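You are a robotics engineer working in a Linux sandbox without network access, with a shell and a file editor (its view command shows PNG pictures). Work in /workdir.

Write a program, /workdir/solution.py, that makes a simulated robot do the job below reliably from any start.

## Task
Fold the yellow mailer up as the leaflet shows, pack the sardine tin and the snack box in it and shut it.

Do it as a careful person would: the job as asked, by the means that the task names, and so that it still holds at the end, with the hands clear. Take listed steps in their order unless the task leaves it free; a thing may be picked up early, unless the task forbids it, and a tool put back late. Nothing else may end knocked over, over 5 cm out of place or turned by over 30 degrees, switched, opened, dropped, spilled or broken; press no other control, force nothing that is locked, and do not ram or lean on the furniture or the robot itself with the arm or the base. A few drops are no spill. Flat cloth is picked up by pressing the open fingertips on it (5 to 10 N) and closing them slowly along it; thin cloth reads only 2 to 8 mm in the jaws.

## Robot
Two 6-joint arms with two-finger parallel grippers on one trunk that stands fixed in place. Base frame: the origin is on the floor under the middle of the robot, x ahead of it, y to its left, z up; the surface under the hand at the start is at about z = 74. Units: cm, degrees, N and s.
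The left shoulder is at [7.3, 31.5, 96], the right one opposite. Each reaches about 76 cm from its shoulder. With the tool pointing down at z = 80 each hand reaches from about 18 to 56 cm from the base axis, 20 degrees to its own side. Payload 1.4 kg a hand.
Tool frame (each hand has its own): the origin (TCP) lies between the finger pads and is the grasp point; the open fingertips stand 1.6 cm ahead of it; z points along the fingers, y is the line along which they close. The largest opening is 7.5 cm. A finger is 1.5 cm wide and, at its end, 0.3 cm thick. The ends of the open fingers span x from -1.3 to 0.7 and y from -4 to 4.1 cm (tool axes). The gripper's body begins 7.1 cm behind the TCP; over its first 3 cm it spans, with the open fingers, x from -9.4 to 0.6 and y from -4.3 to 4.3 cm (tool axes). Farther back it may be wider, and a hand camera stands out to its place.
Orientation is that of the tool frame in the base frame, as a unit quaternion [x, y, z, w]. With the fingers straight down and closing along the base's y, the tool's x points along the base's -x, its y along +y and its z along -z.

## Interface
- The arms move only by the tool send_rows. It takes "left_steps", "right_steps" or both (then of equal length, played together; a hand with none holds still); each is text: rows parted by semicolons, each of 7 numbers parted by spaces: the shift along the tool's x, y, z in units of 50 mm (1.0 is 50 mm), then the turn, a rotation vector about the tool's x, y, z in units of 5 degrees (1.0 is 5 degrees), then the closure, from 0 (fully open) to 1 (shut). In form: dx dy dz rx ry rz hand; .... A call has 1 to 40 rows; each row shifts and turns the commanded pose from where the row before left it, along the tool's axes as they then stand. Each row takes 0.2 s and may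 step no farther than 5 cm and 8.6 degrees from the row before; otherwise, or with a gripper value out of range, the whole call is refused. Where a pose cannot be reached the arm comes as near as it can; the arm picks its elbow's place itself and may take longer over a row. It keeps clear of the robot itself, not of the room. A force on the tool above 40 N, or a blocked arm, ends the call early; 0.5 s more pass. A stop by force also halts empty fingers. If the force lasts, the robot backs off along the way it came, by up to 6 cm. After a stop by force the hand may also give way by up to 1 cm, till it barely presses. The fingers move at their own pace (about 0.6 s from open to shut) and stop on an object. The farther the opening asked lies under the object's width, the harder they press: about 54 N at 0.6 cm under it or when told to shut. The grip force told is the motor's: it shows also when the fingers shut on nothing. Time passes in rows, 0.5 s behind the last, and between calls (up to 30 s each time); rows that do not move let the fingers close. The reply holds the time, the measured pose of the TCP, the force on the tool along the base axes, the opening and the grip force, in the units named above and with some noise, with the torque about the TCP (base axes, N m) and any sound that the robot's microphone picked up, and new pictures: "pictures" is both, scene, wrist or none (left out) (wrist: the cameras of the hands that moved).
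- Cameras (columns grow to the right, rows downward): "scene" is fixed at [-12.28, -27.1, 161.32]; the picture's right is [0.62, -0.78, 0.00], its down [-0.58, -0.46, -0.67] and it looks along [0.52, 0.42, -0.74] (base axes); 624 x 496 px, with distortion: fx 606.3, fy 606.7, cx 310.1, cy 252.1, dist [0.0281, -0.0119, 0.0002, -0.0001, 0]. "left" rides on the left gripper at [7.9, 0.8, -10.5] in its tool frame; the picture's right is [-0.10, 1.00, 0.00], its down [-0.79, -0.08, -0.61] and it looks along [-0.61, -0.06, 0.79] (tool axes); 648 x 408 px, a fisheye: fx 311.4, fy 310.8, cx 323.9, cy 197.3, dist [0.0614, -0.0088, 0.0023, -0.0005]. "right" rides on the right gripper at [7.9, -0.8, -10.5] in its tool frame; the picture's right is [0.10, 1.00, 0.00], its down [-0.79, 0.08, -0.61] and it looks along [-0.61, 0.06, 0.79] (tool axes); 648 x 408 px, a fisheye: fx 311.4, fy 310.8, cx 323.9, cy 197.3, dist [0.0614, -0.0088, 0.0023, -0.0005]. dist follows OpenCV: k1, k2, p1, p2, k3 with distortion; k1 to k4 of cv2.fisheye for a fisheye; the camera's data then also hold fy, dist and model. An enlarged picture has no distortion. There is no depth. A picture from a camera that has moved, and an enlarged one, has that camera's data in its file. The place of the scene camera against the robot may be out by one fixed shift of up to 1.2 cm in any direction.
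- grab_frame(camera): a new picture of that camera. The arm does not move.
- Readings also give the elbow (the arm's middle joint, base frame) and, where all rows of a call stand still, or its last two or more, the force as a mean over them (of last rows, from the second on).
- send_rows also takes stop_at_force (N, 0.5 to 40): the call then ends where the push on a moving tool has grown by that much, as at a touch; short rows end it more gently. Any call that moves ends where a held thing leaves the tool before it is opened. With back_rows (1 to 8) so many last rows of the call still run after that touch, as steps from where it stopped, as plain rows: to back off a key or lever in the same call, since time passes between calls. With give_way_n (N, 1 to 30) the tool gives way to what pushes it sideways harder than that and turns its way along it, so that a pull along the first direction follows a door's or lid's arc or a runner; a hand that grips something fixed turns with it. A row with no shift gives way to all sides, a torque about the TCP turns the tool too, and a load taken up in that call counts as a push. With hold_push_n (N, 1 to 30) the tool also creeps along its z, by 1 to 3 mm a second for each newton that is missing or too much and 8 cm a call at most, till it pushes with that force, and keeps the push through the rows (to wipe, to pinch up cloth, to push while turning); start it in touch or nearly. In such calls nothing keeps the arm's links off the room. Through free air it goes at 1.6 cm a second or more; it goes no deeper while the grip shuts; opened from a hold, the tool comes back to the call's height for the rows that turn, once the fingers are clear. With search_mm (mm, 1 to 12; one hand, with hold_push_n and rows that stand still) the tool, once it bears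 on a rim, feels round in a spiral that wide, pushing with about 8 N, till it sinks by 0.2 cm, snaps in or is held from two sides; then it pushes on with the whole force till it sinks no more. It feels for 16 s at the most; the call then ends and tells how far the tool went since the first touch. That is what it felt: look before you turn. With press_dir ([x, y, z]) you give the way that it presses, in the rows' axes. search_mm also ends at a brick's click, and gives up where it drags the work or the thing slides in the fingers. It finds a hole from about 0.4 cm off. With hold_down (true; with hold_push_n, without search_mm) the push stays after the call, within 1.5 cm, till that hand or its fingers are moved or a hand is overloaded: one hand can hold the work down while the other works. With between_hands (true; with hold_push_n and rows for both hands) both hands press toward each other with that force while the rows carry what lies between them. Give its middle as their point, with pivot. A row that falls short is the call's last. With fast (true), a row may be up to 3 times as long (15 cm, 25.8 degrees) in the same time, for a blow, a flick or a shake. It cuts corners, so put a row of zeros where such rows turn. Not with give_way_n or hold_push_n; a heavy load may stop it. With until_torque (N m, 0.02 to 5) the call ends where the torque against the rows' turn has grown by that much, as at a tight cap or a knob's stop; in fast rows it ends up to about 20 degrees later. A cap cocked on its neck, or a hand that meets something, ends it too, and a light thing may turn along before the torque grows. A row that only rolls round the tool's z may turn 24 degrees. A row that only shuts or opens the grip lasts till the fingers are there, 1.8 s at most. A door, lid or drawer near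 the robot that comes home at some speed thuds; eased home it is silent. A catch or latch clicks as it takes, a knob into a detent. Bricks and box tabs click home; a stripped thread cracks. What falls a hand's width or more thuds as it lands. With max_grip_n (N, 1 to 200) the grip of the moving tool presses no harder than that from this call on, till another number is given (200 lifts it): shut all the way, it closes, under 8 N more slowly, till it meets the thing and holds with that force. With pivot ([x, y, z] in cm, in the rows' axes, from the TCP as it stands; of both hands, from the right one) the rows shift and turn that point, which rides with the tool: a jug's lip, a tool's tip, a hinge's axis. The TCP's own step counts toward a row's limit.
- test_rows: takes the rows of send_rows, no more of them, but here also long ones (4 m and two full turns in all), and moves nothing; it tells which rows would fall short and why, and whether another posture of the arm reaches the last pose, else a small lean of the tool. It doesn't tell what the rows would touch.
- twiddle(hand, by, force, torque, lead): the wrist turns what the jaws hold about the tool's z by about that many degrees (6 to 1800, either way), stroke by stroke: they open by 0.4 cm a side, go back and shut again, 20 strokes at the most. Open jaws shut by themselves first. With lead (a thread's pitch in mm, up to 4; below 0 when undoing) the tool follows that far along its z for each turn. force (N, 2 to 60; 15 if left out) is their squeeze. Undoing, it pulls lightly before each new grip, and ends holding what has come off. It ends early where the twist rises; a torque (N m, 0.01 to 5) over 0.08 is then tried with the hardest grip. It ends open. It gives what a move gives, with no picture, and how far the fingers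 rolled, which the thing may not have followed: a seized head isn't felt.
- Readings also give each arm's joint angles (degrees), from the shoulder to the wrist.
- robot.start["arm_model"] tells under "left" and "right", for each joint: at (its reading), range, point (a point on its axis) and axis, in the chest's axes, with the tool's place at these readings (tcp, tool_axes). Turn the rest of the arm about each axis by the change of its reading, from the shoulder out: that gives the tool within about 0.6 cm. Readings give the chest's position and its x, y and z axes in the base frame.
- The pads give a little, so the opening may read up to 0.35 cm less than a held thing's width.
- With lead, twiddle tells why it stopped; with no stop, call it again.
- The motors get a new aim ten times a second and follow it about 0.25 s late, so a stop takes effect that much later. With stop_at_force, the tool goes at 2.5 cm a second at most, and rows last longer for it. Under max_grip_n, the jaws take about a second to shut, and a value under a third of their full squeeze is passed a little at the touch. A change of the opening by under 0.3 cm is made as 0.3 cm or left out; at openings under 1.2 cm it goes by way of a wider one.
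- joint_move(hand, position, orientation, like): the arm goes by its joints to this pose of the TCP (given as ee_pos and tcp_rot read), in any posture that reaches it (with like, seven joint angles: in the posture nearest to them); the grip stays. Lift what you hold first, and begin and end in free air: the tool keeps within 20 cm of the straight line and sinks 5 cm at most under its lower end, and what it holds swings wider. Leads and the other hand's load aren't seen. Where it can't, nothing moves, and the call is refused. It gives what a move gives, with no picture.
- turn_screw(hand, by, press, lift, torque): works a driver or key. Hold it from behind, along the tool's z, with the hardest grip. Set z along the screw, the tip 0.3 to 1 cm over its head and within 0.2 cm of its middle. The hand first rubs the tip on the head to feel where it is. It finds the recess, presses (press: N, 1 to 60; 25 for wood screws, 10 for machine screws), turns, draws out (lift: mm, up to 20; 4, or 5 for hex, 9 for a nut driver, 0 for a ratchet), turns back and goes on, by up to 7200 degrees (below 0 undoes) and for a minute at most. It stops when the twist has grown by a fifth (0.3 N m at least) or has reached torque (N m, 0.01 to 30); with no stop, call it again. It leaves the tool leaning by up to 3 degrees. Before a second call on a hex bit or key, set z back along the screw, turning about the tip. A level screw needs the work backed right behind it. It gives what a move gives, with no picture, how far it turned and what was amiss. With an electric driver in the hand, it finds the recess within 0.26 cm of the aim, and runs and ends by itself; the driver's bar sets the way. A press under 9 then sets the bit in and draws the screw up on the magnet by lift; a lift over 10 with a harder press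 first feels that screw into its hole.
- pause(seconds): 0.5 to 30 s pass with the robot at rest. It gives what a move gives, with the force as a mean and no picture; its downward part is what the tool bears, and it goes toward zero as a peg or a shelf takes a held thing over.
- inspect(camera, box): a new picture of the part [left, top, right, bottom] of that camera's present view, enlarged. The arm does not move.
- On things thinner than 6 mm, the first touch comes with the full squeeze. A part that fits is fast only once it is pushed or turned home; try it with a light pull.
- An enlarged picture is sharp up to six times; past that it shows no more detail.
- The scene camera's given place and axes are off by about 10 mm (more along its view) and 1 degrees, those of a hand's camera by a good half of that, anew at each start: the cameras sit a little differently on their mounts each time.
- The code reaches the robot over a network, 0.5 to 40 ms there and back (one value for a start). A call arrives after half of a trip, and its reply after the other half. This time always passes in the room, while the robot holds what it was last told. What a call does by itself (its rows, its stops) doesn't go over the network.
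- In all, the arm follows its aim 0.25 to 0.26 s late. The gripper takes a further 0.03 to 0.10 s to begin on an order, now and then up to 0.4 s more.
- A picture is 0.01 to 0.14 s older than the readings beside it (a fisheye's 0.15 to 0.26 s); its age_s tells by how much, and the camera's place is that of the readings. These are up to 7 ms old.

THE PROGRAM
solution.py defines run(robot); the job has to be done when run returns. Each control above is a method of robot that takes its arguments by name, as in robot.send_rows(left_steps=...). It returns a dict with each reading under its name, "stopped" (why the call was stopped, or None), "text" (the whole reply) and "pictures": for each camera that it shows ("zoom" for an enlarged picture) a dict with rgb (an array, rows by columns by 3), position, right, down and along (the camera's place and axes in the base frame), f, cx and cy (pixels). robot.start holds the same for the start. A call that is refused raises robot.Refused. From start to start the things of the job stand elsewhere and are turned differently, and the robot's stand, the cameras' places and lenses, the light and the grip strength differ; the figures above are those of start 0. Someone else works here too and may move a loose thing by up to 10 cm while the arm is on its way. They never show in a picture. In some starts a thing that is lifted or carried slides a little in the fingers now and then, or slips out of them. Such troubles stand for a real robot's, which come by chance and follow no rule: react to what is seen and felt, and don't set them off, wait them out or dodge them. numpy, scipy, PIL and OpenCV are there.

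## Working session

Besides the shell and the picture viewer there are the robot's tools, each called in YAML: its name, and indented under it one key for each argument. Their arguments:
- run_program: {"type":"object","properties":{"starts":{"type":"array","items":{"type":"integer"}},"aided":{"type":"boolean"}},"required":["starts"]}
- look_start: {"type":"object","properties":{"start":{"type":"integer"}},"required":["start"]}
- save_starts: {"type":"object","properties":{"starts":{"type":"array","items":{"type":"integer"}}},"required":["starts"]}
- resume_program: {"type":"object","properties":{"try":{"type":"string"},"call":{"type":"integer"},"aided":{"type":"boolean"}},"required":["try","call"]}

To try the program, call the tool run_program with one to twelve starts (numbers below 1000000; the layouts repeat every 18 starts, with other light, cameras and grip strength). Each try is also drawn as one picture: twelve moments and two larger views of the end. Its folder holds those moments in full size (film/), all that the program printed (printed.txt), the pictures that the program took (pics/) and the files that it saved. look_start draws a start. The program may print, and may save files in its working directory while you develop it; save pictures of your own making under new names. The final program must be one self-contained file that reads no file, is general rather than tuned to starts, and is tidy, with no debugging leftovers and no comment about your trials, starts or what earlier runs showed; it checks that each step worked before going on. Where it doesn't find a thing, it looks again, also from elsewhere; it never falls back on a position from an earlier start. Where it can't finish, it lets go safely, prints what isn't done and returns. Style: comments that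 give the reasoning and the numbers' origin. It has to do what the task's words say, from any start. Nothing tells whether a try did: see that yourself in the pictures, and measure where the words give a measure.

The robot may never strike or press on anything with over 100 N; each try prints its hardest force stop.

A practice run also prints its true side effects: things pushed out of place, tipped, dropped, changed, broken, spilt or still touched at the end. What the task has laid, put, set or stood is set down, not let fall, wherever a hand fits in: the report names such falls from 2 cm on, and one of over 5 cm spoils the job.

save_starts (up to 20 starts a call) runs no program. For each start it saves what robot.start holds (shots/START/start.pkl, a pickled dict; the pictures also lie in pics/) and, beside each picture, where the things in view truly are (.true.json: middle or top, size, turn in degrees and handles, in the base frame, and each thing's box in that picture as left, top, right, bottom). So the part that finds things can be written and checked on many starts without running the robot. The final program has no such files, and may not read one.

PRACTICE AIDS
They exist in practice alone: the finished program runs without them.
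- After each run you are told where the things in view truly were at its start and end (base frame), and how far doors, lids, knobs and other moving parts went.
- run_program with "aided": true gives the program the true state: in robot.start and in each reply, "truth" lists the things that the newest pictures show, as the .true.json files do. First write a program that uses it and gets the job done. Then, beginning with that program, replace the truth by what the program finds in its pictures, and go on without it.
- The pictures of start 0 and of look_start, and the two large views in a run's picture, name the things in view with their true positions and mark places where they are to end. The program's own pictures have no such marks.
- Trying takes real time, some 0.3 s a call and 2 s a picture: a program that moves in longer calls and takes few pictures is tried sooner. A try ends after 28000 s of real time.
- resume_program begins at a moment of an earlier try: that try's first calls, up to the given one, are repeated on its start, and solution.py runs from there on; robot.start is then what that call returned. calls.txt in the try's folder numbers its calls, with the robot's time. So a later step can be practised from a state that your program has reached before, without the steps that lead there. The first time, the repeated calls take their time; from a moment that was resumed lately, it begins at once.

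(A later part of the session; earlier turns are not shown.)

run_program:
  starts: [165,166,167,168,169,170,171,172,173]

```text
start 165: the program ran to its end; ended at 971 s after 681 calls; force stops 0; side effects: none; picture: runs/119_start165/film.png
truly, at the start (base frame, cm): yellow mailer middle [28.6, -4.1, 74.1], turned -79.0 degrees; sardine tin middle [58.8, 21.6, 75.0], turned 63.0 degrees; yellow mailer inside top [28.9, -4.0, 74.3], turned -79.0 degrees; snack box middle [47.0, -27.2, 75.0], turned 46.0 degrees; saltine stack middle [45.2, 43.2, 78.3], turned -83.0 degrees; tomato paste can middle [45.2, 52.0, 78.3], turned -83.0 degrees; drying sachet pack middle [49.2, -56.0, 79.2], turned -83.0 degrees; salsa jar middle [54.0, 43.2, 78.0], turned -97.0 degrees; saltine stack middle [54.0, 52.0, 78.3], turned -97.0 degrees; yellow mailer right inner wall middle [32.6, -24.1, 74.1], turned to 0.0 degrees (shut 90.0, open 0.0); yellow mailer left inner wall middle [24.5, 15.9, 74.1], turned to 0.0 degrees (shut 90.0, open 0.0); yellow mailer right wall top middle [31.9, -20.8, 74.1], turned to 0.0 degrees (shut 90.0, open 0.0); yellow mailer right front ear middle [22.1, -18.4, 74.1], turned to -0.0 degrees (shut 90.0, open 0.0); bag clip pack middle [57.2, -53.5, 79.2], turned -86.0 degrees; yellow mailer left wall top middle [25.2, 12.5, 74.1], turned to 0.0 degrees (shut 90.0, open 0.0); yellow mailer right outer wall middle [31.2, -17.4, 74.1], turned to 0.0 degrees (shut 90.0, open 0.0)
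truly, at the end (base frame, cm): saltine stack middle [45.2, 43.2, 78.3], turned -83.0 degrees; tomato paste can middle [45.2, 52.0, 78.3], turned -83.0 degrees; salsa jar middle [54.0, 43.2, 78.0], turned -97.0 degrees; saltine stack middle [54.0, 52.0, 78.3], turned -97.0 degrees; yellow mailer right wall top middle [39.1, -13.0, 80.4], turned to 90.7 degrees (shut 90.0, open 0.0); drying sachet pack middle [49.2, -56.0, 79.2], turned -83.0 degrees; yellow mailer right outer wall middle [39.1, -13.3, 77.3], turned to 89.6 degrees (shut 90.0, open 0.0); yellow mailer right inner wall middle [39.2, -12.6, 77.3], turned to 88.6 degrees (shut 90.0, open 0.0); yellow mailer left wall top middle [42.0, 6.8, 80.5], turned to 89.3 degrees (shut 90.0, open 0.0); tomato paste can middle [62.8, 43.2, 78.3], turned -97.0 degrees; yellow mailer left outer wall middle [42.0, 7.2, 77.3], turned to 89.6 degrees (shut 90.0, open 0.0); bag clip pack middle [57.2, -53.5, 79.2], turned -86.0 degrees; yellow mailer left lid wing middle [41.9, 5.9, 77.9], turned to 92.2 degrees (shut 90.0, open 0.0); salsa jar middle [62.8, 52.0, 78.0], turned -83.0 degrees; yellow mailer lid middle [40.6, -3.1, 80.2], turned to 91.3 degrees (shut 90.0, open 0.0); yellow mailer front wall middle [34.4, -2.2, 77.3], turned to 89.5 degrees (shut 90.0, open 0.0)
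truly, parts that move: yellow mailer right inner wall turns from 90 (shut) to 0 (open) degrees: 0 at the start, 0 to 110.3 on the way, 88.6 at the end; yellow mailer left inner wall turns from 90 (shut) to 0 (open) degrees: 0 at the start, 0 to 107.9 on the way, 90 at the end; yellow mailer right wall top turns from 90 (shut) to 0 (open) degrees: 0 at the start, 0 to 91 on the way, 90.7 at the end; yellow mailer right front ear turns from 90 (shut) to 0 (open) degrees: -0 at the start, -0 to 160.2 on the way, 89.5 at the end; yellow mailer left wall top turns from 90 (shut) to 0 (open) degrees: 0 at the start, 0 to 99.6 on the way, 89.3 at the end; yellow mailer right outer wall turns from 90 (shut) to 0 (open) degrees: 0 at the start, 0 to 90.4 on the way, 89.6 at the end; yellow mailer right back ear turns from 90 (shut) to 0 (open) degrees: 0 at the start, -12.3 to 149.5 on the way, 89.6 at the end; yellow mailer right lid wing turns from 90 (shut) to 0 (open) degrees: 0 at the start, 0 to 160.3 on the way, 94 at the end
The mailer is packed and shut.

start 166: the program ran to its end; ended at 1009 s after 703 calls; force stops 0; side effects: none; picture: runs/119_start166/film.png
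truly, at the start (base frame, cm): yellow mailer middle [34.2, -0.4, 74.2], turned -88.0 degrees; sardine tin middle [45.8, 15.1, 75.3], turned -86.0 degrees; yellow mailer inside top [34.6, -0.3, 74.3], turned -88.0 degrees; snack box middle [53.3, -36.1, 75.0], turned -92.0 degrees; yellow mailer right wall top middle [34.9, -17.3, 74.2], turned to 0.0 degrees (shut 90.0, open 0.0); yellow mailer right outer wall middle [34.8, -13.8, 74.2], turned to 0.0 degrees (shut 90.0, open 0.0); yellow mailer right inner wall middle [35.1, -20.8, 74.2], turned to 0.0 degrees (shut 90.0, open 0.0); yellow mailer right back ear middle [43.9, -12.7, 74.2], turned to 0.0 degrees (shut 90.0, open 0.0); yellow mailer right front ear middle [25.6, -13.5, 74.1], turned to 0.0 degrees (shut 90.0, open 0.0); tomato paste can middle [45.2, 47.0, 78.3], turned -83.0 degrees; saltine stack middle [45.2, 38.2, 78.3], turned -83.0 degrees; yellow mailer back wall middle [43.5, 0.0, 74.2], turned to -0.0 degrees (shut 90.0, open 0.0); yellow mailer right lid wing middle [53.2, -11.1, 74.2], turned to 0.0 degrees (shut 90.0, open 0.0); yellow mailer front wall middle [24.9, -0.8, 74.2], turned to 0.0 degrees (shut 90.0, open 0.0); yellow mailer lid middle [52.6, 0.4, 74.2], turned to 0.0 degrees (shut 90.0, open 0.0); saltine stack middle [54.0, 47.0, 78.3], turned -97.0 degrees
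truly, at the end (base frame, cm): yellow mailer middle [40.1, -2.2, 74.1], turned -96.0 degrees; saltine stack middle [45.2, 38.2, 78.3], turned -83.0 degrees; tomato paste can middle [45.2, 47.0, 78.3], turned -83.0 degrees; salsa jar middle [54.0, 38.2, 78.0], turned -97.0 degrees; saltine stack middle [54.0, 47.0, 78.3], turned -97.0 degrees; yellow mailer right wall top middle [39.0, -12.2, 80.5], turned to 90.1 degrees (shut 90.0, open 0.0); yellow mailer right outer wall middle [39.0, -12.5, 77.3], turned to 89.6 degrees (shut 90.0, open 0.0); yellow mailer right inner wall middle [39.0, -11.8, 77.3], turned to 89.3 degrees (shut 90.0, open 0.0); yellow mailer right lid wing middle [39.1, -11.1, 77.9], turned to 95.1 degrees (shut 90.0, open 0.0); drying sachet pack middle [49.2, -61.0, 79.2], turned -83.0 degrees; yellow mailer left wall top middle [41.2, 7.8, 80.5], turned to 89.9 degrees (shut 90.0, open 0.0); yellow mailer left outer wall middle [41.3, 8.1, 77.3], turned to 89.6 degrees (shut 90.0, open 0.0); tomato paste can middle [62.8, 38.2, 78.3], turned -97.0 degrees; yellow mailer left inner wall middle [41.2, 7.4, 77.4], turned to 89.4 degrees (shut 90.0, open 0.0); yellow mailer left lid wing middle [41.2, 6.8, 77.9], turned to 94.1 degrees (shut 90.0, open 0.0); salsa jar middle [62.8, 47.0, 78.0], turned -83.0 degrees
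truly, parts that move: yellow mailer right wall top turns from 90 (shut) to 0 (open) degrees: 0 at the start, 0 to 90.5 on the way, 90.1 at the end; yellow mailer right outer wall turns from 90 (shut) to 0 (open) degrees: 0 at the start, 0 to 90.4 on the way, 89.6 at the end; yellow mailer right inner wall turns from 90 (shut) to 0 (open) degrees: 0 at the start, 0 to 110.9 on the way, 89.3 at the end; yellow mailer right back ear turns from 90 (shut) to 0 (open) degrees: 0 at the start, -12 to 152.4 on the way, 89.6 at the end; yellow mailer right front ear turns from 90 (shut) to 0 (open) degrees: 0 at the start, 0 to 162.7 on the way, 89.5 at the end; yellow mailer back wall turns from 90 (shut) to 0 (open) degrees: -0 at the start, -0 to 141.7 on the way, 91 at the end; yellow mailer right lid wing turns from 90 (shut) to 0 (open) degrees: 0 at the start, 0 to 161.8 on the way, 95.1 at the end; yellow mailer front wall turns from 90 (shut) to 0 (open) degrees: 0 at the start, 0 to 116.1 on the way, 89.3 at the end
The mailer is packed and shut.

start 167: the program ran to its end; ended at 607 s after 378 calls; force stops 0; side effects: none; picture: runs/119_start167/film.png
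truly, at the start (base frame, cm): yellow mailer middle [33.3, -17.0, 74.1], turned -127.0 degrees; sardine tin middle [49.4, 14.5, 75.0], turned 140.0 degrees; yellow mailer inside top [33.7, -17.2, 74.3], turned -127.0 degrees; snack box middle [70.7, -37.0, 75.0], turned 70.0 degrees; yellow mailer right outer wall middle [25.3, -27.8, 74.1], turned to 0.0 degrees (shut 90.0, open 0.0); yellow mailer right back ear middle [33.1, -32.7, 74.1], turned to 0.0 degrees (shut 90.0, open 0.0); yellow mailer right wall top middle [23.2, -30.6, 74.1], turned to 0.0 degrees (shut 90.0, open 0.0); yellow mailer back wall middle [40.8, -22.5, 74.1], turned to -0.0 degrees (shut 90.0, open 0.0); yellow mailer right front ear middle [18.4, -21.7, 74.1], turned to -0.0 degrees (shut 90.0, open 0.0); yellow mailer right inner wall middle [21.2, -33.4, 74.1], turned to 0.0 degrees (shut 90.0, open 0.0); tomato paste can middle [50.2, 42.0, 78.3], turned -83.0 degrees; saltine stack middle [50.2, 33.2, 78.3], turned -83.0 degrees; yellow mailer front wall middle [25.9, -11.4, 74.1], turned to 0.0 degrees (shut 90.0, open 0.0); yellow mailer right lid wing middle [41.3, -37.3, 74.1], turned to 0.0 degrees (shut 90.0, open 0.0); yellow mailer lid middle [48.1, -28.0, 74.1], turned to -0.0 degrees (shut 90.0, open 0.0); yellow mailer left outer wall middle [41.4, -6.1, 74.1], turned to 0.0 degrees (shut 90.0, open 0.0)
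truly, at the end (base frame, cm): yellow mailer middle [41.5, 1.8, 74.1], turned -88.0 degrees; sardine tin middle [34.7, 46.9, 75.0], turned 179.0 degrees; yellow mailer inside top [41.9, 1.8, 74.3], turned -88.0 degrees; snack box middle [34.4, 57.7, 75.0], turned -1.0 degrees; tomato paste can middle [50.2, 42.0, 78.3], turned -83.0 degrees; saltine stack middle [50.2, 33.2, 78.3], turned -83.0 degrees; yellow mailer left inner wall middle [40.7, 22.2, 74.2], turned to -0.0 degrees (shut 90.0, open 0.0); yellow mailer left wall top middle [40.8, 18.8, 74.2], turned to 0.1 degrees (shut 90.0, open 0.0); yellow mailer left front ear middle [33.5, 14.3, 76.9], turned to 0.6 degrees (shut 90.0, open 0.0); yellow mailer right inner wall middle [42.3, -18.6, 74.2], turned to -0.0 degrees (shut 90.0, open 0.0); yellow mailer left lid wing middle [50.4, 13.7, 86.1], turned to 0.0 degrees (shut 90.0, open 0.0); yellow mailer left outer wall middle [41.0, 15.3, 74.2], turned to 0.1 degrees (shut 90.0, open 0.0); saltine stack middle [59.0, 42.0, 78.3], turned -97.0 degrees; salsa jar middle [59.0, 33.2, 78.0], turned -97.0 degrees; yellow mailer right wall top middle [42.2, -15.2, 74.2], turned to 0.3 degrees (shut 90.0, open 0.0); yellow mailer left back ear middle [48.0, 14.8, 77.0], turned to -1.2 degrees (shut 90.0, open 0.0)
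truly, parts that move: yellow mailer right outer wall turns from 90 (shut) to 0 (open) degrees: 0 at the start, 0 to 2.1 on the way, 0 at the end; yellow mailer right back ear turns from 90 (shut) to 0 (open) degrees: 0 at the start, -13.2 to 158.5 on the way, 88.1 at the end; yellow mailer right wall top turns from 90 (shut) to 0 (open) degrees: 0 at the start, 0 to 0.3 on the way, 0.3 at the end; yellow mailer back wall turns from 90 (shut) to 0 (open) degrees: -0 at the start, -0 to 142.3 on the way, 74.7 at the end; yellow mailer right front ear turns from 90 (shut) to 0 (open) degrees: -0 at the start, -0 to 156.9 on the way, 87 at the end; yellow mailer right inner wall turns from 90 (shut) to 0 (open) degrees: 0 at the start, 0 to 0 on the way, -0 at the end; yellow mailer front wall turns from 90 (shut) to 0 (open) degrees: 0 at the start, 0 to 111.6 on the way, 63.2 at the end; yellow mailer right lid wing turns from 90 (shut) to 0 (open) degrees: 0 at the start, 0 to 5 on the way, 4.9 at the end
Trying to lock the right wall: the right arm can't reach there.
Trying to lock the right wall: the right arm can't reach there.
Trying to lock the right wall: the right arm can't reach there.
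Trying to lock the right wall: the right arm can't reach there.
Trying to lock the right wall: the right arm can't reach there.
Trying to lock the right wall: the right arm can't reach there.
Not done: lock the right wall, fold in the left ears, lock the left wall, pack the sardine tin, pack the snack box, fold in the right wing, fold in the left wing, fold in the tuck flap, shut the lid

start 168: the program ran to its end; ended at 912 s after 636 calls; force stops 0; side effects: none; picture: runs/119_start168/film.png
truly, at the start (base frame, cm): yellow mailer middle [41.9, 3.2, 74.1], turned -54.0 degrees; sardine tin middle [39.8, 31.7, 75.0], turned 64.0 degrees; yellow mailer inside top [42.2, 3.4, 74.3], turned -54.0 degrees; snack box middle [52.8, -30.7, 75.0], turned 51.0 degrees; tomato paste can middle [50.2, 52.0, 78.3], turned -83.0 degrees; saltine stack middle [50.2, 43.2, 78.3], turned -83.0 degrees; drying sachet pack middle [54.2, -56.0, 79.2], turned -83.0 degrees; saltine stack middle [59.0, 52.0, 78.3], turned -97.0 degrees; bag clip pack middle [62.2, -53.5, 79.2], turned -86.0 degrees; salsa jar middle [59.0, 43.2, 78.0], turned -97.0 degrees; crossbar middle [50.2, -75.0, 75.2], turned -90.0 degrees; storage caddy middle [56.2, 69.5, 77.0], turned -90.0 degrees; salsa jar middle [67.8, 52.0, 78.0], turned -83.0 degrees; yellow mailer left inner wall middle [29.9, 19.7, 74.1], turned to 0.0 degrees (shut 90.0, open 0.0); jar label pack middle [70.2, -56.0, 79.2], turned -96.0 degrees; tomato paste can middle [67.8, 43.2, 78.3], turned -97.0 degrees
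truly, at the end (base frame, cm): saltine stack middle [50.2, 43.2, 78.3], turned -83.0 degrees; tomato paste can middle [50.2, 52.0, 78.3], turned -83.0 degrees; yellow mailer right wall top middle [37.6, -12.8, 80.5], turned to 89.9 degrees (shut 90.0, open 0.0); yellow mailer right outer wall middle [37.6, -13.1, 77.3], turned to 89.6 degrees (shut 90.0, open 0.0); yellow mailer right inner wall middle [37.7, -12.4, 77.4], turned to 89.5 degrees (shut 90.0, open 0.0); yellow mailer right lid wing middle [37.8, -11.8, 77.9], turned to 95.7 degrees (shut 90.0, open 0.0); salsa jar middle [59.0, 43.2, 78.0], turned -97.0 degrees; yellow mailer left wall top middle [40.2, 7.1, 80.5], turned to 89.9 degrees (shut 90.0, open 0.0); drying sachet pack middle [54.2, -56.0, 79.2], turned -83.0 degrees; yellow mailer left outer wall middle [40.2, 7.4, 77.3], turned to 89.6 degrees (shut 90.0, open 0.0); saltine stack middle [59.0, 52.0, 78.3], turned -97.0 degrees; yellow mailer left inner wall middle [40.1, 6.7, 77.4], turned to 89.4 degrees (shut 90.0, open 0.0); yellow mailer left lid wing middle [40.1, 6.2, 77.9], turned to 92.2 degrees (shut 90.0, open 0.0); yellow mailer lid middle [38.9, -2.9, 80.2], turned to 91.1 degrees (shut 90.0, open 0.0); yellow mailer front wall middle [32.8, -2.1, 77.3], turned to 89.3 degrees (shut 90.0, open 0.0); yellow mailer tuck flap middle [33.1, -2.1, 77.2], turned to 88.4 degrees (shut 90.0, open 0.0)
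truly, parts that move: yellow mailer left inner wall turns from 90 (shut) to 0 (open) degrees: 0 at the start, 0 to 107.4 on the way, 89.4 at the end; yellow mailer right front ear turns from 90 (shut) to 0 (open) degrees: -0 at the start, -0 to 159.5 on the way, 89.5 at the end; yellow mailer right inner wall turns from 90 (shut) to 0 (open) degrees: 0 at the start, 0 to 111.6 on the way, 89.5 at the end; yellow mailer right wall top turns from 90 (shut) to 0 (open) degrees: 0 at the start, 0 to 90.1 on the way, 89.9 at the end; yellow mailer left lid wing turns from 90 (shut) to 0 (open) degrees: 0 at the start, 0 to 158.9 on the way, 92.2 at the end; yellow mailer left back ear turns from 90 (shut) to 0 (open) degrees: 0 at the start, -1.3 to 155.7 on the way, 89.6 at the end; yellow mailer left wall top turns from 90 (shut) to 0 (open) degrees: 0 at the start, 0 to 99.4 on the way, 89.9 at the end; yellow mailer left outer wall turns from 90 (shut) to 0 (open) degrees: 0 at the start, 0 to 90.4 on the way, 89.6 at the end
The mailer is packed and shut.

start 169: the program ran to its end; ended at 972 s after 667 calls; force stops 0; side effects: none; picture: runs/119_start169/film.png
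truly, at the start (base frame, cm): yellow mailer middle [40.8, -11.0, 74.1], turned -122.0 degrees; sardine tin middle [57.1, 37.5, 75.0], turned -31.0 degrees; yellow mailer inside top [41.2, -11.2, 74.3], turned -122.0 degrees; snack box middle [43.3, -29.8, 75.3], turned 29.0 degrees; yellow mailer right outer wall middle [33.7, -22.4, 74.1], turned to -0.0 degrees (shut 90.0, open 0.0); yellow mailer right wall top middle [31.8, -25.4, 74.1], turned to 0.0 degrees (shut 90.0, open 0.0); yellow mailer right inner wall middle [30.0, -28.3, 74.1], turned to 0.0 degrees (shut 90.0, open 0.0); yellow mailer right front ear middle [26.3, -16.9, 74.2], turned to -0.0 degrees (shut 90.0, open 0.0); yellow mailer right back ear middle [41.9, -26.7, 74.1], turned to -0.0 degrees (shut 90.0, open 0.0); saltine stack middle [45.2, 48.2, 78.3], turned -83.0 degrees; yellow mailer front wall middle [33.0, -6.1, 74.1], turned to 0.0 degrees (shut 90.0, open 0.0); yellow mailer back wall middle [48.7, -15.9, 74.1], turned to -0.0 degrees (shut 90.0, open 0.0); tomato paste can middle [45.2, 57.0, 78.3], turned -83.0 degrees; yellow mailer right lid wing middle [50.4, -30.6, 74.1], turned to -0.0 degrees (shut 90.0, open 0.0); yellow mailer lid middle [56.5, -20.8, 74.1], turned to 0.0 degrees (shut 90.0, open 0.0); salsa jar middle [54.0, 48.2, 78.0], turned -97.0 degrees
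truly, at the end (base frame, cm): saltine stack middle [45.2, 48.2, 78.3], turned -83.0 degrees; drying sachet pack middle [49.2, -51.0, 79.2], turned -83.0 degrees; tomato paste can middle [45.2, 57.0, 78.3], turned -83.0 degrees; salsa jar middle [54.0, 48.2, 78.0], turned -97.0 degrees; yellow mailer right wall top middle [39.6, -10.8, 80.5], turned to 90.0 degrees (shut 90.0, open 0.0); yellow mailer right outer wall middle [39.6, -11.1, 77.3], turned to 89.6 degrees (shut 90.0, open 0.0); bag clip pack middle [57.2, -48.5, 79.2], turned -86.0 degrees; yellow mailer right inner wall middle [39.6, -10.4, 77.3], turned to 89.3 degrees (shut 90.0, open 0.0); saltine stack middle [54.0, 57.0, 78.3], turned -97.0 degrees; yellow mailer left wall top middle [41.0, 9.2, 80.5], turned to 90.1 degrees (shut 90.0, open 0.0); yellow mailer left outer wall middle [41.1, 9.5, 77.3], turned to 89.6 degrees (shut 90.0, open 0.0); yellow mailer left inner wall middle [41.0, 8.8, 77.3], turned to 89.2 degrees (shut 90.0, open 0.0); yellow mailer left lid wing middle [41.0, 8.2, 77.9], turned to 94.8 degrees (shut 90.0, open 0.0); tomato paste can middle [62.8, 48.2, 78.3], turned -97.0 degrees; yellow mailer lid middle [40.4, -0.8, 80.2], turned to 91.3 degrees (shut 90.0, open 0.0); jar label pack middle [65.2, -51.0, 79.2], turned -96.0 degrees
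truly, parts that move: yellow mailer right outer wall turns from 90 (shut) to 0 (open) degrees: -0 at the start, -0 to 90.4 on the way, 89.6 at the end; yellow mailer right wall top turns from 90 (shut) to 0 (open) degrees: 0 at the start, 0 to 90.3 on the way, 90 at the end; yellow mailer right inner wall turns from 90 (shut) to 0 (open) degrees: 0 at the start, 0 to 110.2 on the way, 89.3 at the end; yellow mailer right front ear turns from 90 (shut) to 0 (open) degrees: -0 at the start, -0 to 159.2 on the way, 89.5 at the end; yellow mailer right back ear turns from 90 (shut) to 0 (open) degrees: -0 at the start, -12.3 to 155.5 on the way, 89.6 at the end; yellow mailer front wall turns from 90 (shut) to 0 (open) degrees: 0 at the start, 0 to 114 on the way, 89.4 at the end; yellow mailer back wall turns from 90 (shut) to 0 (open) degrees: -0 at the start, -0 to 141.8 on the way, 90.9 at the end; yellow mailer right lid wing turns from 90 (shut) to 0 (open) degrees: -0 at the start, -0 to 159.7 on the way, 93.5 at the end
The mailer is packed and shut.

start 170: the program ran to its end; ended at 1063 s after 737 calls; force stops 0; side effects: none; picture: runs/119_start170/film.png
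truly, at the start (base frame, cm): yellow mailer middle [35.2, 8.8, 74.1], turned -112.0 degrees; sardine tin middle [52.4, 30.3, 75.0], turned -83.0 degrees; yellow mailer inside top [35.6, 8.6, 74.3], turned -112.0 degrees; snack box middle [56.5, -20.7, 75.0], turned -22.0 degrees; drying sachet pack middle [49.2, -46.0, 79.2], turned -83.0 degrees; saltine stack middle [45.2, 53.2, 78.3], turned -83.0 degrees; tomato paste can middle [45.2, 62.0, 78.3], turned -83.0 degrees; bag clip pack middle [57.2, -43.5, 79.2], turned -86.0 degrees; crossbar middle [45.2, -65.0, 75.2], turned -90.0 degrees; yellow mailer left front ear middle [31.5, 24.0, 74.1], turned to -0.0 degrees (shut 90.0, open 0.0); salsa jar middle [54.0, 53.2, 78.0], turned -97.0 degrees; yellow mailer left inner wall middle [42.9, 27.7, 74.1], turned to 0.0 degrees (shut 90.0, open 0.0); yellow mailer right inner wall middle [27.6, -10.2, 74.1], turned to 0.0 degrees (shut 90.0, open 0.0); saltine stack middle [54.0, 62.0, 78.3], turned -97.0 degrees; yellow mailer left wall top middle [41.6, 24.5, 74.1], turned to 0.0 degrees (shut 90.0, open 0.0); jar label pack middle [65.2, -46.0, 79.2], turned -96.0 degrees
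truly, at the end (base frame, cm): drying sachet pack middle [49.2, -46.0, 79.2], turned -83.0 degrees; saltine stack middle [45.2, 53.2, 78.3], turned -83.0 degrees; yellow mailer right wall top middle [40.1, -11.9, 80.5], turned to 88.9 degrees (shut 90.0, open 0.0); bag clip pack middle [57.2, -43.5, 79.2], turned -86.0 degrees; yellow mailer right outer wall middle [40.1, -12.2, 77.3], turned to 89.6 degrees (shut 90.0, open 0.0); salsa jar middle [54.0, 53.2, 78.0], turned -97.0 degrees; tomato paste can middle [45.2, 62.0, 78.3], turned -83.0 degrees; yellow mailer right inner wall middle [40.1, -11.5, 77.4], turned to 90.4 degrees (shut 90.0, open 0.0); yellow mailer left wall top middle [41.7, 8.1, 80.5], turned to 90.1 degrees (shut 90.0, open 0.0); yellow mailer left outer wall middle [41.8, 8.4, 77.3], turned to 89.6 degrees (shut 90.0, open 0.0); yellow mailer left inner wall middle [41.7, 7.7, 77.3], turned to 89.3 degrees (shut 90.0, open 0.0); crossbar middle [45.2, -65.0, 75.2], turned -90.0 degrees; yellow mailer left lid wing middle [41.7, 7.3, 77.9], turned to 90.1 degrees (shut 90.0, open 0.0); saltine stack middle [54.0, 62.0, 78.3], turned -97.0 degrees; jar label pack middle [65.2, -46.0, 79.2], turned -96.0 degrees; tomato paste can middle [62.8, 53.2, 78.3], turned -97.0 degrees
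truly, parts that move: yellow mailer left front ear turns from 90 (shut) to 0 (open) degrees: -0 at the start, -0 to 160.2 on the way, 89.5 at the end; yellow mailer left inner wall turns from 90 (shut) to 0 (open) degrees: 0 at the start, -0.1 to 110.7 on the way, 89.3 at the end; yellow mailer right inner wall turns from 90 (shut) to 0 (open) degrees: 0 at the start, 0 to 124.1 on the way, 90.4 at the end; yellow mailer left wall top turns from 90 (shut) to 0 (open) degrees: 0 at the start, 0 to 99.6 on the way, 90.1 at the end; yellow mailer right wall top turns from 90 (shut) to 0 (open) degrees: 0 at the start, 0 to 90.4 on the way, 88.9 at the end; yellow mailer right back ear turns from 90 (shut) to 0 (open) degrees: 0 at the start, -9.7 to 146.2 on the way, 89.6 at the end; yellow mailer right lid wing turns from 90 (shut) to 0 (open) degrees: 0 at the start, 0 to 156.8 on the way, 90.7 at the end; yellow mailer left outer wall turns from 90 (shut) to 0 (open) degrees: 0 at the start, 0 to 90.4 on the way, 89.6 at the end
Trying to lock the right wall: the right wall doesn't fold double.
The mailer is packed and shut.

start 171: the program ran to its end; ended at 967 s after 670 calls; force stops 0; side effects: none; picture: runs/119_start171/film.png
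truly, at the start (base frame, cm): yellow mailer middle [36.1, 10.3, 74.1], turned -102.0 degrees; sardine tin middle [41.4, 32.4, 75.3], turned -33.0 degrees; yellow mailer inside top [36.5, 10.2, 74.3], turned -102.0 degrees; snack box middle [48.4, -22.6, 75.0], turned -152.0 degrees; saltine stack middle [45.2, 53.2, 78.3], turned -83.0 degrees; tomato paste can middle [45.2, 62.0, 78.3], turned -83.0 degrees; drying sachet pack middle [49.2, -46.0, 79.2], turned -83.0 degrees; saltine stack middle [54.0, 62.0, 78.3], turned -97.0 degrees; salsa jar middle [54.0, 53.2, 78.0], turned -97.0 degrees; bag clip pack middle [57.2, -43.5, 79.2], turned -86.0 degrees; crossbar middle [45.2, -65.0, 75.2], turned -90.0 degrees; yellow mailer left inner wall middle [40.3, 30.3, 74.1], turned to 0.0 degrees (shut 90.0, open 0.0); storage caddy middle [51.2, 79.5, 77.0], turned -90.0 degrees; yellow mailer right inner wall middle [31.9, -9.7, 74.1], turned to 0.0 degrees (shut 90.0, open 0.0); yellow mailer left wall top middle [39.6, 26.9, 74.1], turned to -0.0 degrees (shut 90.0, open 0.0); yellow mailer left front ear middle [29.7, 24.7, 74.2], turned to -0.0 degrees (shut 90.0, open 0.0)
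truly, at the end (base frame, cm): drying sachet pack middle [49.2, -46.0, 79.2], turned -83.0 degrees; saltine stack middle [45.2, 53.2, 78.3], turned -83.0 degrees; yellow mailer right wall top middle [40.1, -11.3, 80.5], turned to 90.2 degrees (shut 90.0, open 0.0); bag clip pack middle [57.2, -43.5, 79.2], turned -86.0 degrees; tomato paste can middle [45.2, 62.0, 78.3], turned -83.0 degrees; salsa jar middle [54.0, 53.2, 78.0], turned -97.0 degrees; yellow mailer right outer wall middle [40.0, -11.7, 77.3], turned to 89.6 degrees (shut 90.0, open 0.0); yellow mailer right inner wall middle [40.1, -11.0, 77.3], turned to 89.1 degrees (shut 90.0, open 0.0); yellow mailer right lid wing middle [40.2, -10.4, 77.9], turned to 92.3 degrees (shut 90.0, open 0.0); yellow mailer left wall top middle [42.4, 8.6, 80.5], turned to 89.3 degrees (shut 90.0, open 0.0); yellow mailer left outer wall middle [42.4, 8.9, 77.3], turned to 89.6 degrees (shut 90.0, open 0.0); crossbar middle [45.2, -65.0, 75.2], turned -90.0 degrees; yellow mailer left inner wall middle [42.3, 8.2, 77.4], turned to 90.0 degrees (shut 90.0, open 0.0); yellow mailer left lid wing middle [42.3, 7.7, 77.9], turned to 91.8 degrees (shut 90.0, open 0.0); saltine stack middle [54.0, 62.0, 78.3], turned -97.0 degrees; jar label pack middle [65.2, -46.0, 79.2], turned -96.0 degrees
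truly, parts that move: yellow mailer left inner wall turns from 90 (shut) to 0 (open) degrees: 0 at the start, 0 to 110.6 on the way, 90 at the end; yellow mailer right inner wall turns from 90 (shut) to 0 (open) degrees: 0 at the start, 0 to 111.9 on the way, 89.1 at the end; yellow mailer left wall top turns from 90 (shut) to 0 (open) degrees: -0 at the start, -0 to 99.4 on the way, 89.3 at the end; yellow mailer left front ear turns from 90 (shut) to 0 (open) degrees: -0 at the start, -0 to 161.1 on the way, 89.5 at the end; yellow mailer right wall top turns from 90 (shut) to 0 (open) degrees: 0 at the start, 0 to 90.5 on the way, 90.2 at the end; yellow mailer left outer wall turns from 90 (shut) to 0 (open) degrees: 0 at the start, 0 to 90.4 on the way, 89.6 at the end; yellow mailer left back ear turns from 90 (shut) to 0 (open) degrees: 0 at the start, -1.1 to 147.4 on the way, 89.6 at the end; yellow mailer front wall turns from 90 (shut) to 0 (open) degrees: 0 at the start, 0 to 115.7 on the way, 89.3 at the end
The mailer is packed and shut.

start 172: the program ran to its end; ended at 921 s after 644 calls; force stops 0; side effects: none; picture: runs/119_start172/film.png
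truly, at the start (base frame, cm): yellow mailer middle [29.8, 1.9, 74.2], turned -60.0 degrees; sardine tin middle [46.8, 24.5, 75.2], turned 48.0 degrees; yellow mailer inside top [30.2, 2.1, 74.3], turned -60.0 degrees; snack box middle [55.6, -14.3, 75.0], turned -112.0 degrees; yellow mailer left back ear middle [31.5, 17.6, 74.2], turned to 0.0 degrees (shut 90.0, open 0.0); yellow mailer left lid wing middle [40.2, 21.1, 74.1], turned to -0.0 degrees (shut 90.0, open 0.0); drying sachet pack middle [49.2, -51.0, 79.2], turned -83.0 degrees; yellow mailer back wall middle [37.9, 6.5, 74.2], turned to 0.0 degrees (shut 90.0, open 0.0); yellow mailer lid middle [45.9, 11.1, 74.1], turned to -0.0 degrees (shut 90.0, open 0.0); yellow mailer left outer wall middle [23.1, 13.7, 74.2], turned to 0.0 degrees (shut 90.0, open 0.0); yellow mailer left wall top middle [21.4, 16.7, 74.2], turned to -0.0 degrees (shut 90.0, open 0.0); yellow mailer left inner wall middle [19.7, 19.7, 74.2], turned to -0.0 degrees (shut 90.0, open 0.0); yellow mailer tuck flap middle [53.5, 15.4, 74.1], turned to 0.0 degrees (shut 90.0, open 0.0); bag clip pack middle [57.2, -48.5, 79.2], turned -86.0 degrees; yellow mailer left front ear middle [15.5, 8.5, 74.1], turned to 0.0 degrees (shut 90.0, open 0.0); crossbar middle [45.2, -70.0, 75.2], turned -90.0 degrees
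truly, at the end (base frame, cm): saltine stack middle [45.2, 48.2, 78.3], turned -83.0 degrees; drying sachet pack middle [49.2, -51.0, 79.2], turned -83.0 degrees; tomato paste can middle [45.2, 57.0, 78.3], turned -83.0 degrees; yellow mailer right wall top middle [38.7, -10.9, 80.5], turned to 90.4 degrees (shut 90.0, open 0.0); salsa jar middle [54.0, 48.2, 78.0], turned -97.0 degrees; yellow mailer right outer wall middle [38.7, -11.2, 77.3], turned to 89.6 degrees (shut 90.0, open 0.0); yellow mailer right inner wall middle [38.7, -10.5, 77.3], turned to 88.9 degrees (shut 90.0, open 0.0); yellow mailer right lid wing middle [38.8, -10.0, 77.9], turned to 91.2 degrees (shut 90.0, open 0.0); bag clip pack middle [57.2, -48.5, 79.2], turned -86.0 degrees; yellow mailer left wall top middle [40.0, 9.1, 80.5], turned to 89.7 degrees (shut 90.0, open 0.0); saltine stack middle [54.0, 57.0, 78.3], turned -97.0 degrees; yellow mailer left outer wall middle [40.0, 9.5, 77.3], turned to 89.6 degrees (shut 90.0, open 0.0); yellow mailer left inner wall middle [39.9, 8.8, 77.4], turned to 89.7 degrees (shut 90.0, open 0.0); yellow mailer left lid wing middle [39.9, 8.2, 77.9], turned to 93.4 degrees (shut 90.0, open 0.0); tomato paste can middle [62.8, 48.2, 78.3], turned -97.0 degrees; yellow mailer lid middle [39.4, -0.9, 80.2], turned to 91.3 degrees (shut 90.0, open 0.0)
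truly, parts that move: yellow mailer left back ear turns from 90 (shut) to 0 (open) degrees: 0 at the start, -1.2 to 159.3 on the way, 89.6 at the end; yellow mailer left lid wing turns from 90 (shut) to 0 (open) degrees: -0 at the start, -1.4 to 162.5 on the way, 93.4 at the end; yellow mailer back wall turns from 90 (shut) to 0 (open) degrees: 0 at the start, 0 to 142.1 on the way, 90.9 at the end; yellow mailer lid turns from 90 (shut) to 0 (open) degrees: -0 at the start, -4.3 to 91.3 on the way, 91.3 at the end; yellow mailer left outer wall turns from 90 (shut) to 0 (open) degrees: 0 at the start, 0 to 90.4 on the way, 89.6 at the end; yellow mailer left wall top turns from 90 (shut) to 0 (open) degrees: -0 at the start, -0 to 99.5 on the way, 89.7 at the end; yellow mailer left inner wall turns from 90 (shut) to 0 (open) degrees: -0 at the start, -0 to 106.9 on the way, 89.7 at the end; yellow mailer tuck flap turns from 90 (shut) to 0 (open) degrees: 0 at the start, -0.9 to 128.4 on the way, 88.3 at the end
The mailer is packed and shut.

start 173: the program ran to its end; ended at 940 s after 651 calls; force stops 0; side effects: none; picture: runs/119_start173/film.png
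truly, at the start (base frame, cm): yellow mailer middle [45.5, 16.3, 74.2], turned -136.0 degrees; sardine tin middle [49.7, 37.9, 75.0], turned -22.0 degrees; yellow mailer inside top [45.8, 16.0, 74.3], turned -136.0 degrees; snack box middle [25.4, -26.3, 75.0], turned 37.0 degrees; yellow mailer right inner wall middle [30.9, 2.0, 74.2], turned to -0.0 degrees (shut 90.0, open 0.0); yellow mailer right wall top middle [33.4, 4.4, 74.2], turned to -0.0 degrees (shut 90.0, open 0.0); yellow mailer right outer wall middle [35.9, 6.8, 74.2], turned to 0.0 degrees (shut 90.0, open 0.0); tomato paste can middle [45.2, 62.0, 78.3], turned -83.0 degrees; yellow mailer right back ear middle [42.8, 0.8, 74.2], turned to -0.0 degrees (shut 90.0, open 0.0); yellow mailer right front ear middle [30.0, 13.9, 74.2], turned to -0.0 degrees (shut 90.0, open 0.0); saltine stack middle [45.2, 53.2, 78.3], turned -83.0 degrees; yellow mailer right lid wing middle [50.2, -5.1, 74.2], turned to -0.0 degrees (shut 90.0, open 0.0); saltine stack middle [54.0, 62.0, 78.3], turned -97.0 degrees; salsa jar middle [54.0, 53.2, 78.0], turned -97.0 degrees; yellow mailer back wall middle [52.0, 9.6, 74.2], turned to 0.0 degrees (shut 90.0, open 0.0); yellow mailer front wall middle [39.0, 22.9, 74.2], turned to -0.0 degrees (shut 90.0, open 0.0)
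truly, at the end (base frame, cm): drying sachet pack middle [49.2, -46.0, 79.2], turned -83.0 degrees; saltine stack middle [45.2, 53.2, 78.3], turned -83.0 degrees; yellow mailer right wall top middle [39.1, -12.1, 80.5], turned to 90.3 degrees (shut 90.0, open 0.0); bag clip pack middle [57.2, -43.6, 79.2], turned -86.0 degrees; yellow mailer right outer wall middle [39.1, -12.5, 77.3], turned to 89.6 degrees (shut 90.0, open 0.0); yellow mailer right inner wall middle [39.1, -11.8, 77.3], turned to 89.1 degrees (shut 90.0, open 0.0); tomato paste can middle [45.2, 62.0, 78.3], turned -83.0 degrees; salsa jar middle [54.0, 53.2, 78.0], turned -97.0 degrees; yellow mailer left wall top middle [40.9, 7.8, 80.5], turned to 89.7 degrees (shut 90.0, open 0.0); yellow mailer left outer wall middle [40.9, 8.2, 77.3], turned to 89.6 degrees (shut 90.0, open 0.0); crossbar middle [45.2, -65.0, 75.2], turned -90.0 degrees; yellow mailer left inner wall middle [40.9, 7.4, 77.4], turned to 89.6 degrees (shut 90.0, open 0.0); yellow mailer left lid wing middle [40.9, 6.9, 77.9], turned to 92.2 degrees (shut 90.0, open 0.0); saltine stack middle [54.0, 62.0, 78.3], turned -97.0 degrees; jar label pack middle [65.2, -46.0, 79.2], turned -96.0 degrees; yellow mailer lid middle [40.1, -2.2, 80.2], turned to 91.3 degrees (shut 90.0, open 0.0)
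truly, parts that move: yellow mailer right inner wall turns from 90 (shut) to 0 (open) degrees: -0 at the start, -0 to 111.8 on the way, 89.1 at the end; yellow mailer right wall top turns from 90 (shut) to 0 (open) degrees: -0 at the start, -0 to 90.7 on the way, 90.3 at the end; yellow mailer right outer wall turns from 90 (shut) to 0 (open) degrees: 0 at the start, 0 to 90.4 on the way, 89.6 at the end; yellow mailer right back ear turns from 90 (shut) to 0 (open) degrees: -0 at the start, -12.3 to 151.6 on the way, 89.5 at the end; yellow mailer right front ear turns from 90 (shut) to 0 (open) degrees: -0 at the start, -0 to 157.5 on the way, 89.5 at the end; yellow mailer right lid wing turns from 90 (shut) to 0 (open) degrees: -0 at the start, -0 to 159.7 on the way, 93 at the end; yellow mailer back wall turns from 90 (shut) to 0 (open) degrees: 0 at the start, -0.2 to 141.9 on the way, 90.9 at the end; yellow mailer front wall turns from 90 (shut) to 0 (open) degrees: -0 at the start, -0 to 112.3 on the way, 89.4 at the end
The mailer is packed and shut.
```

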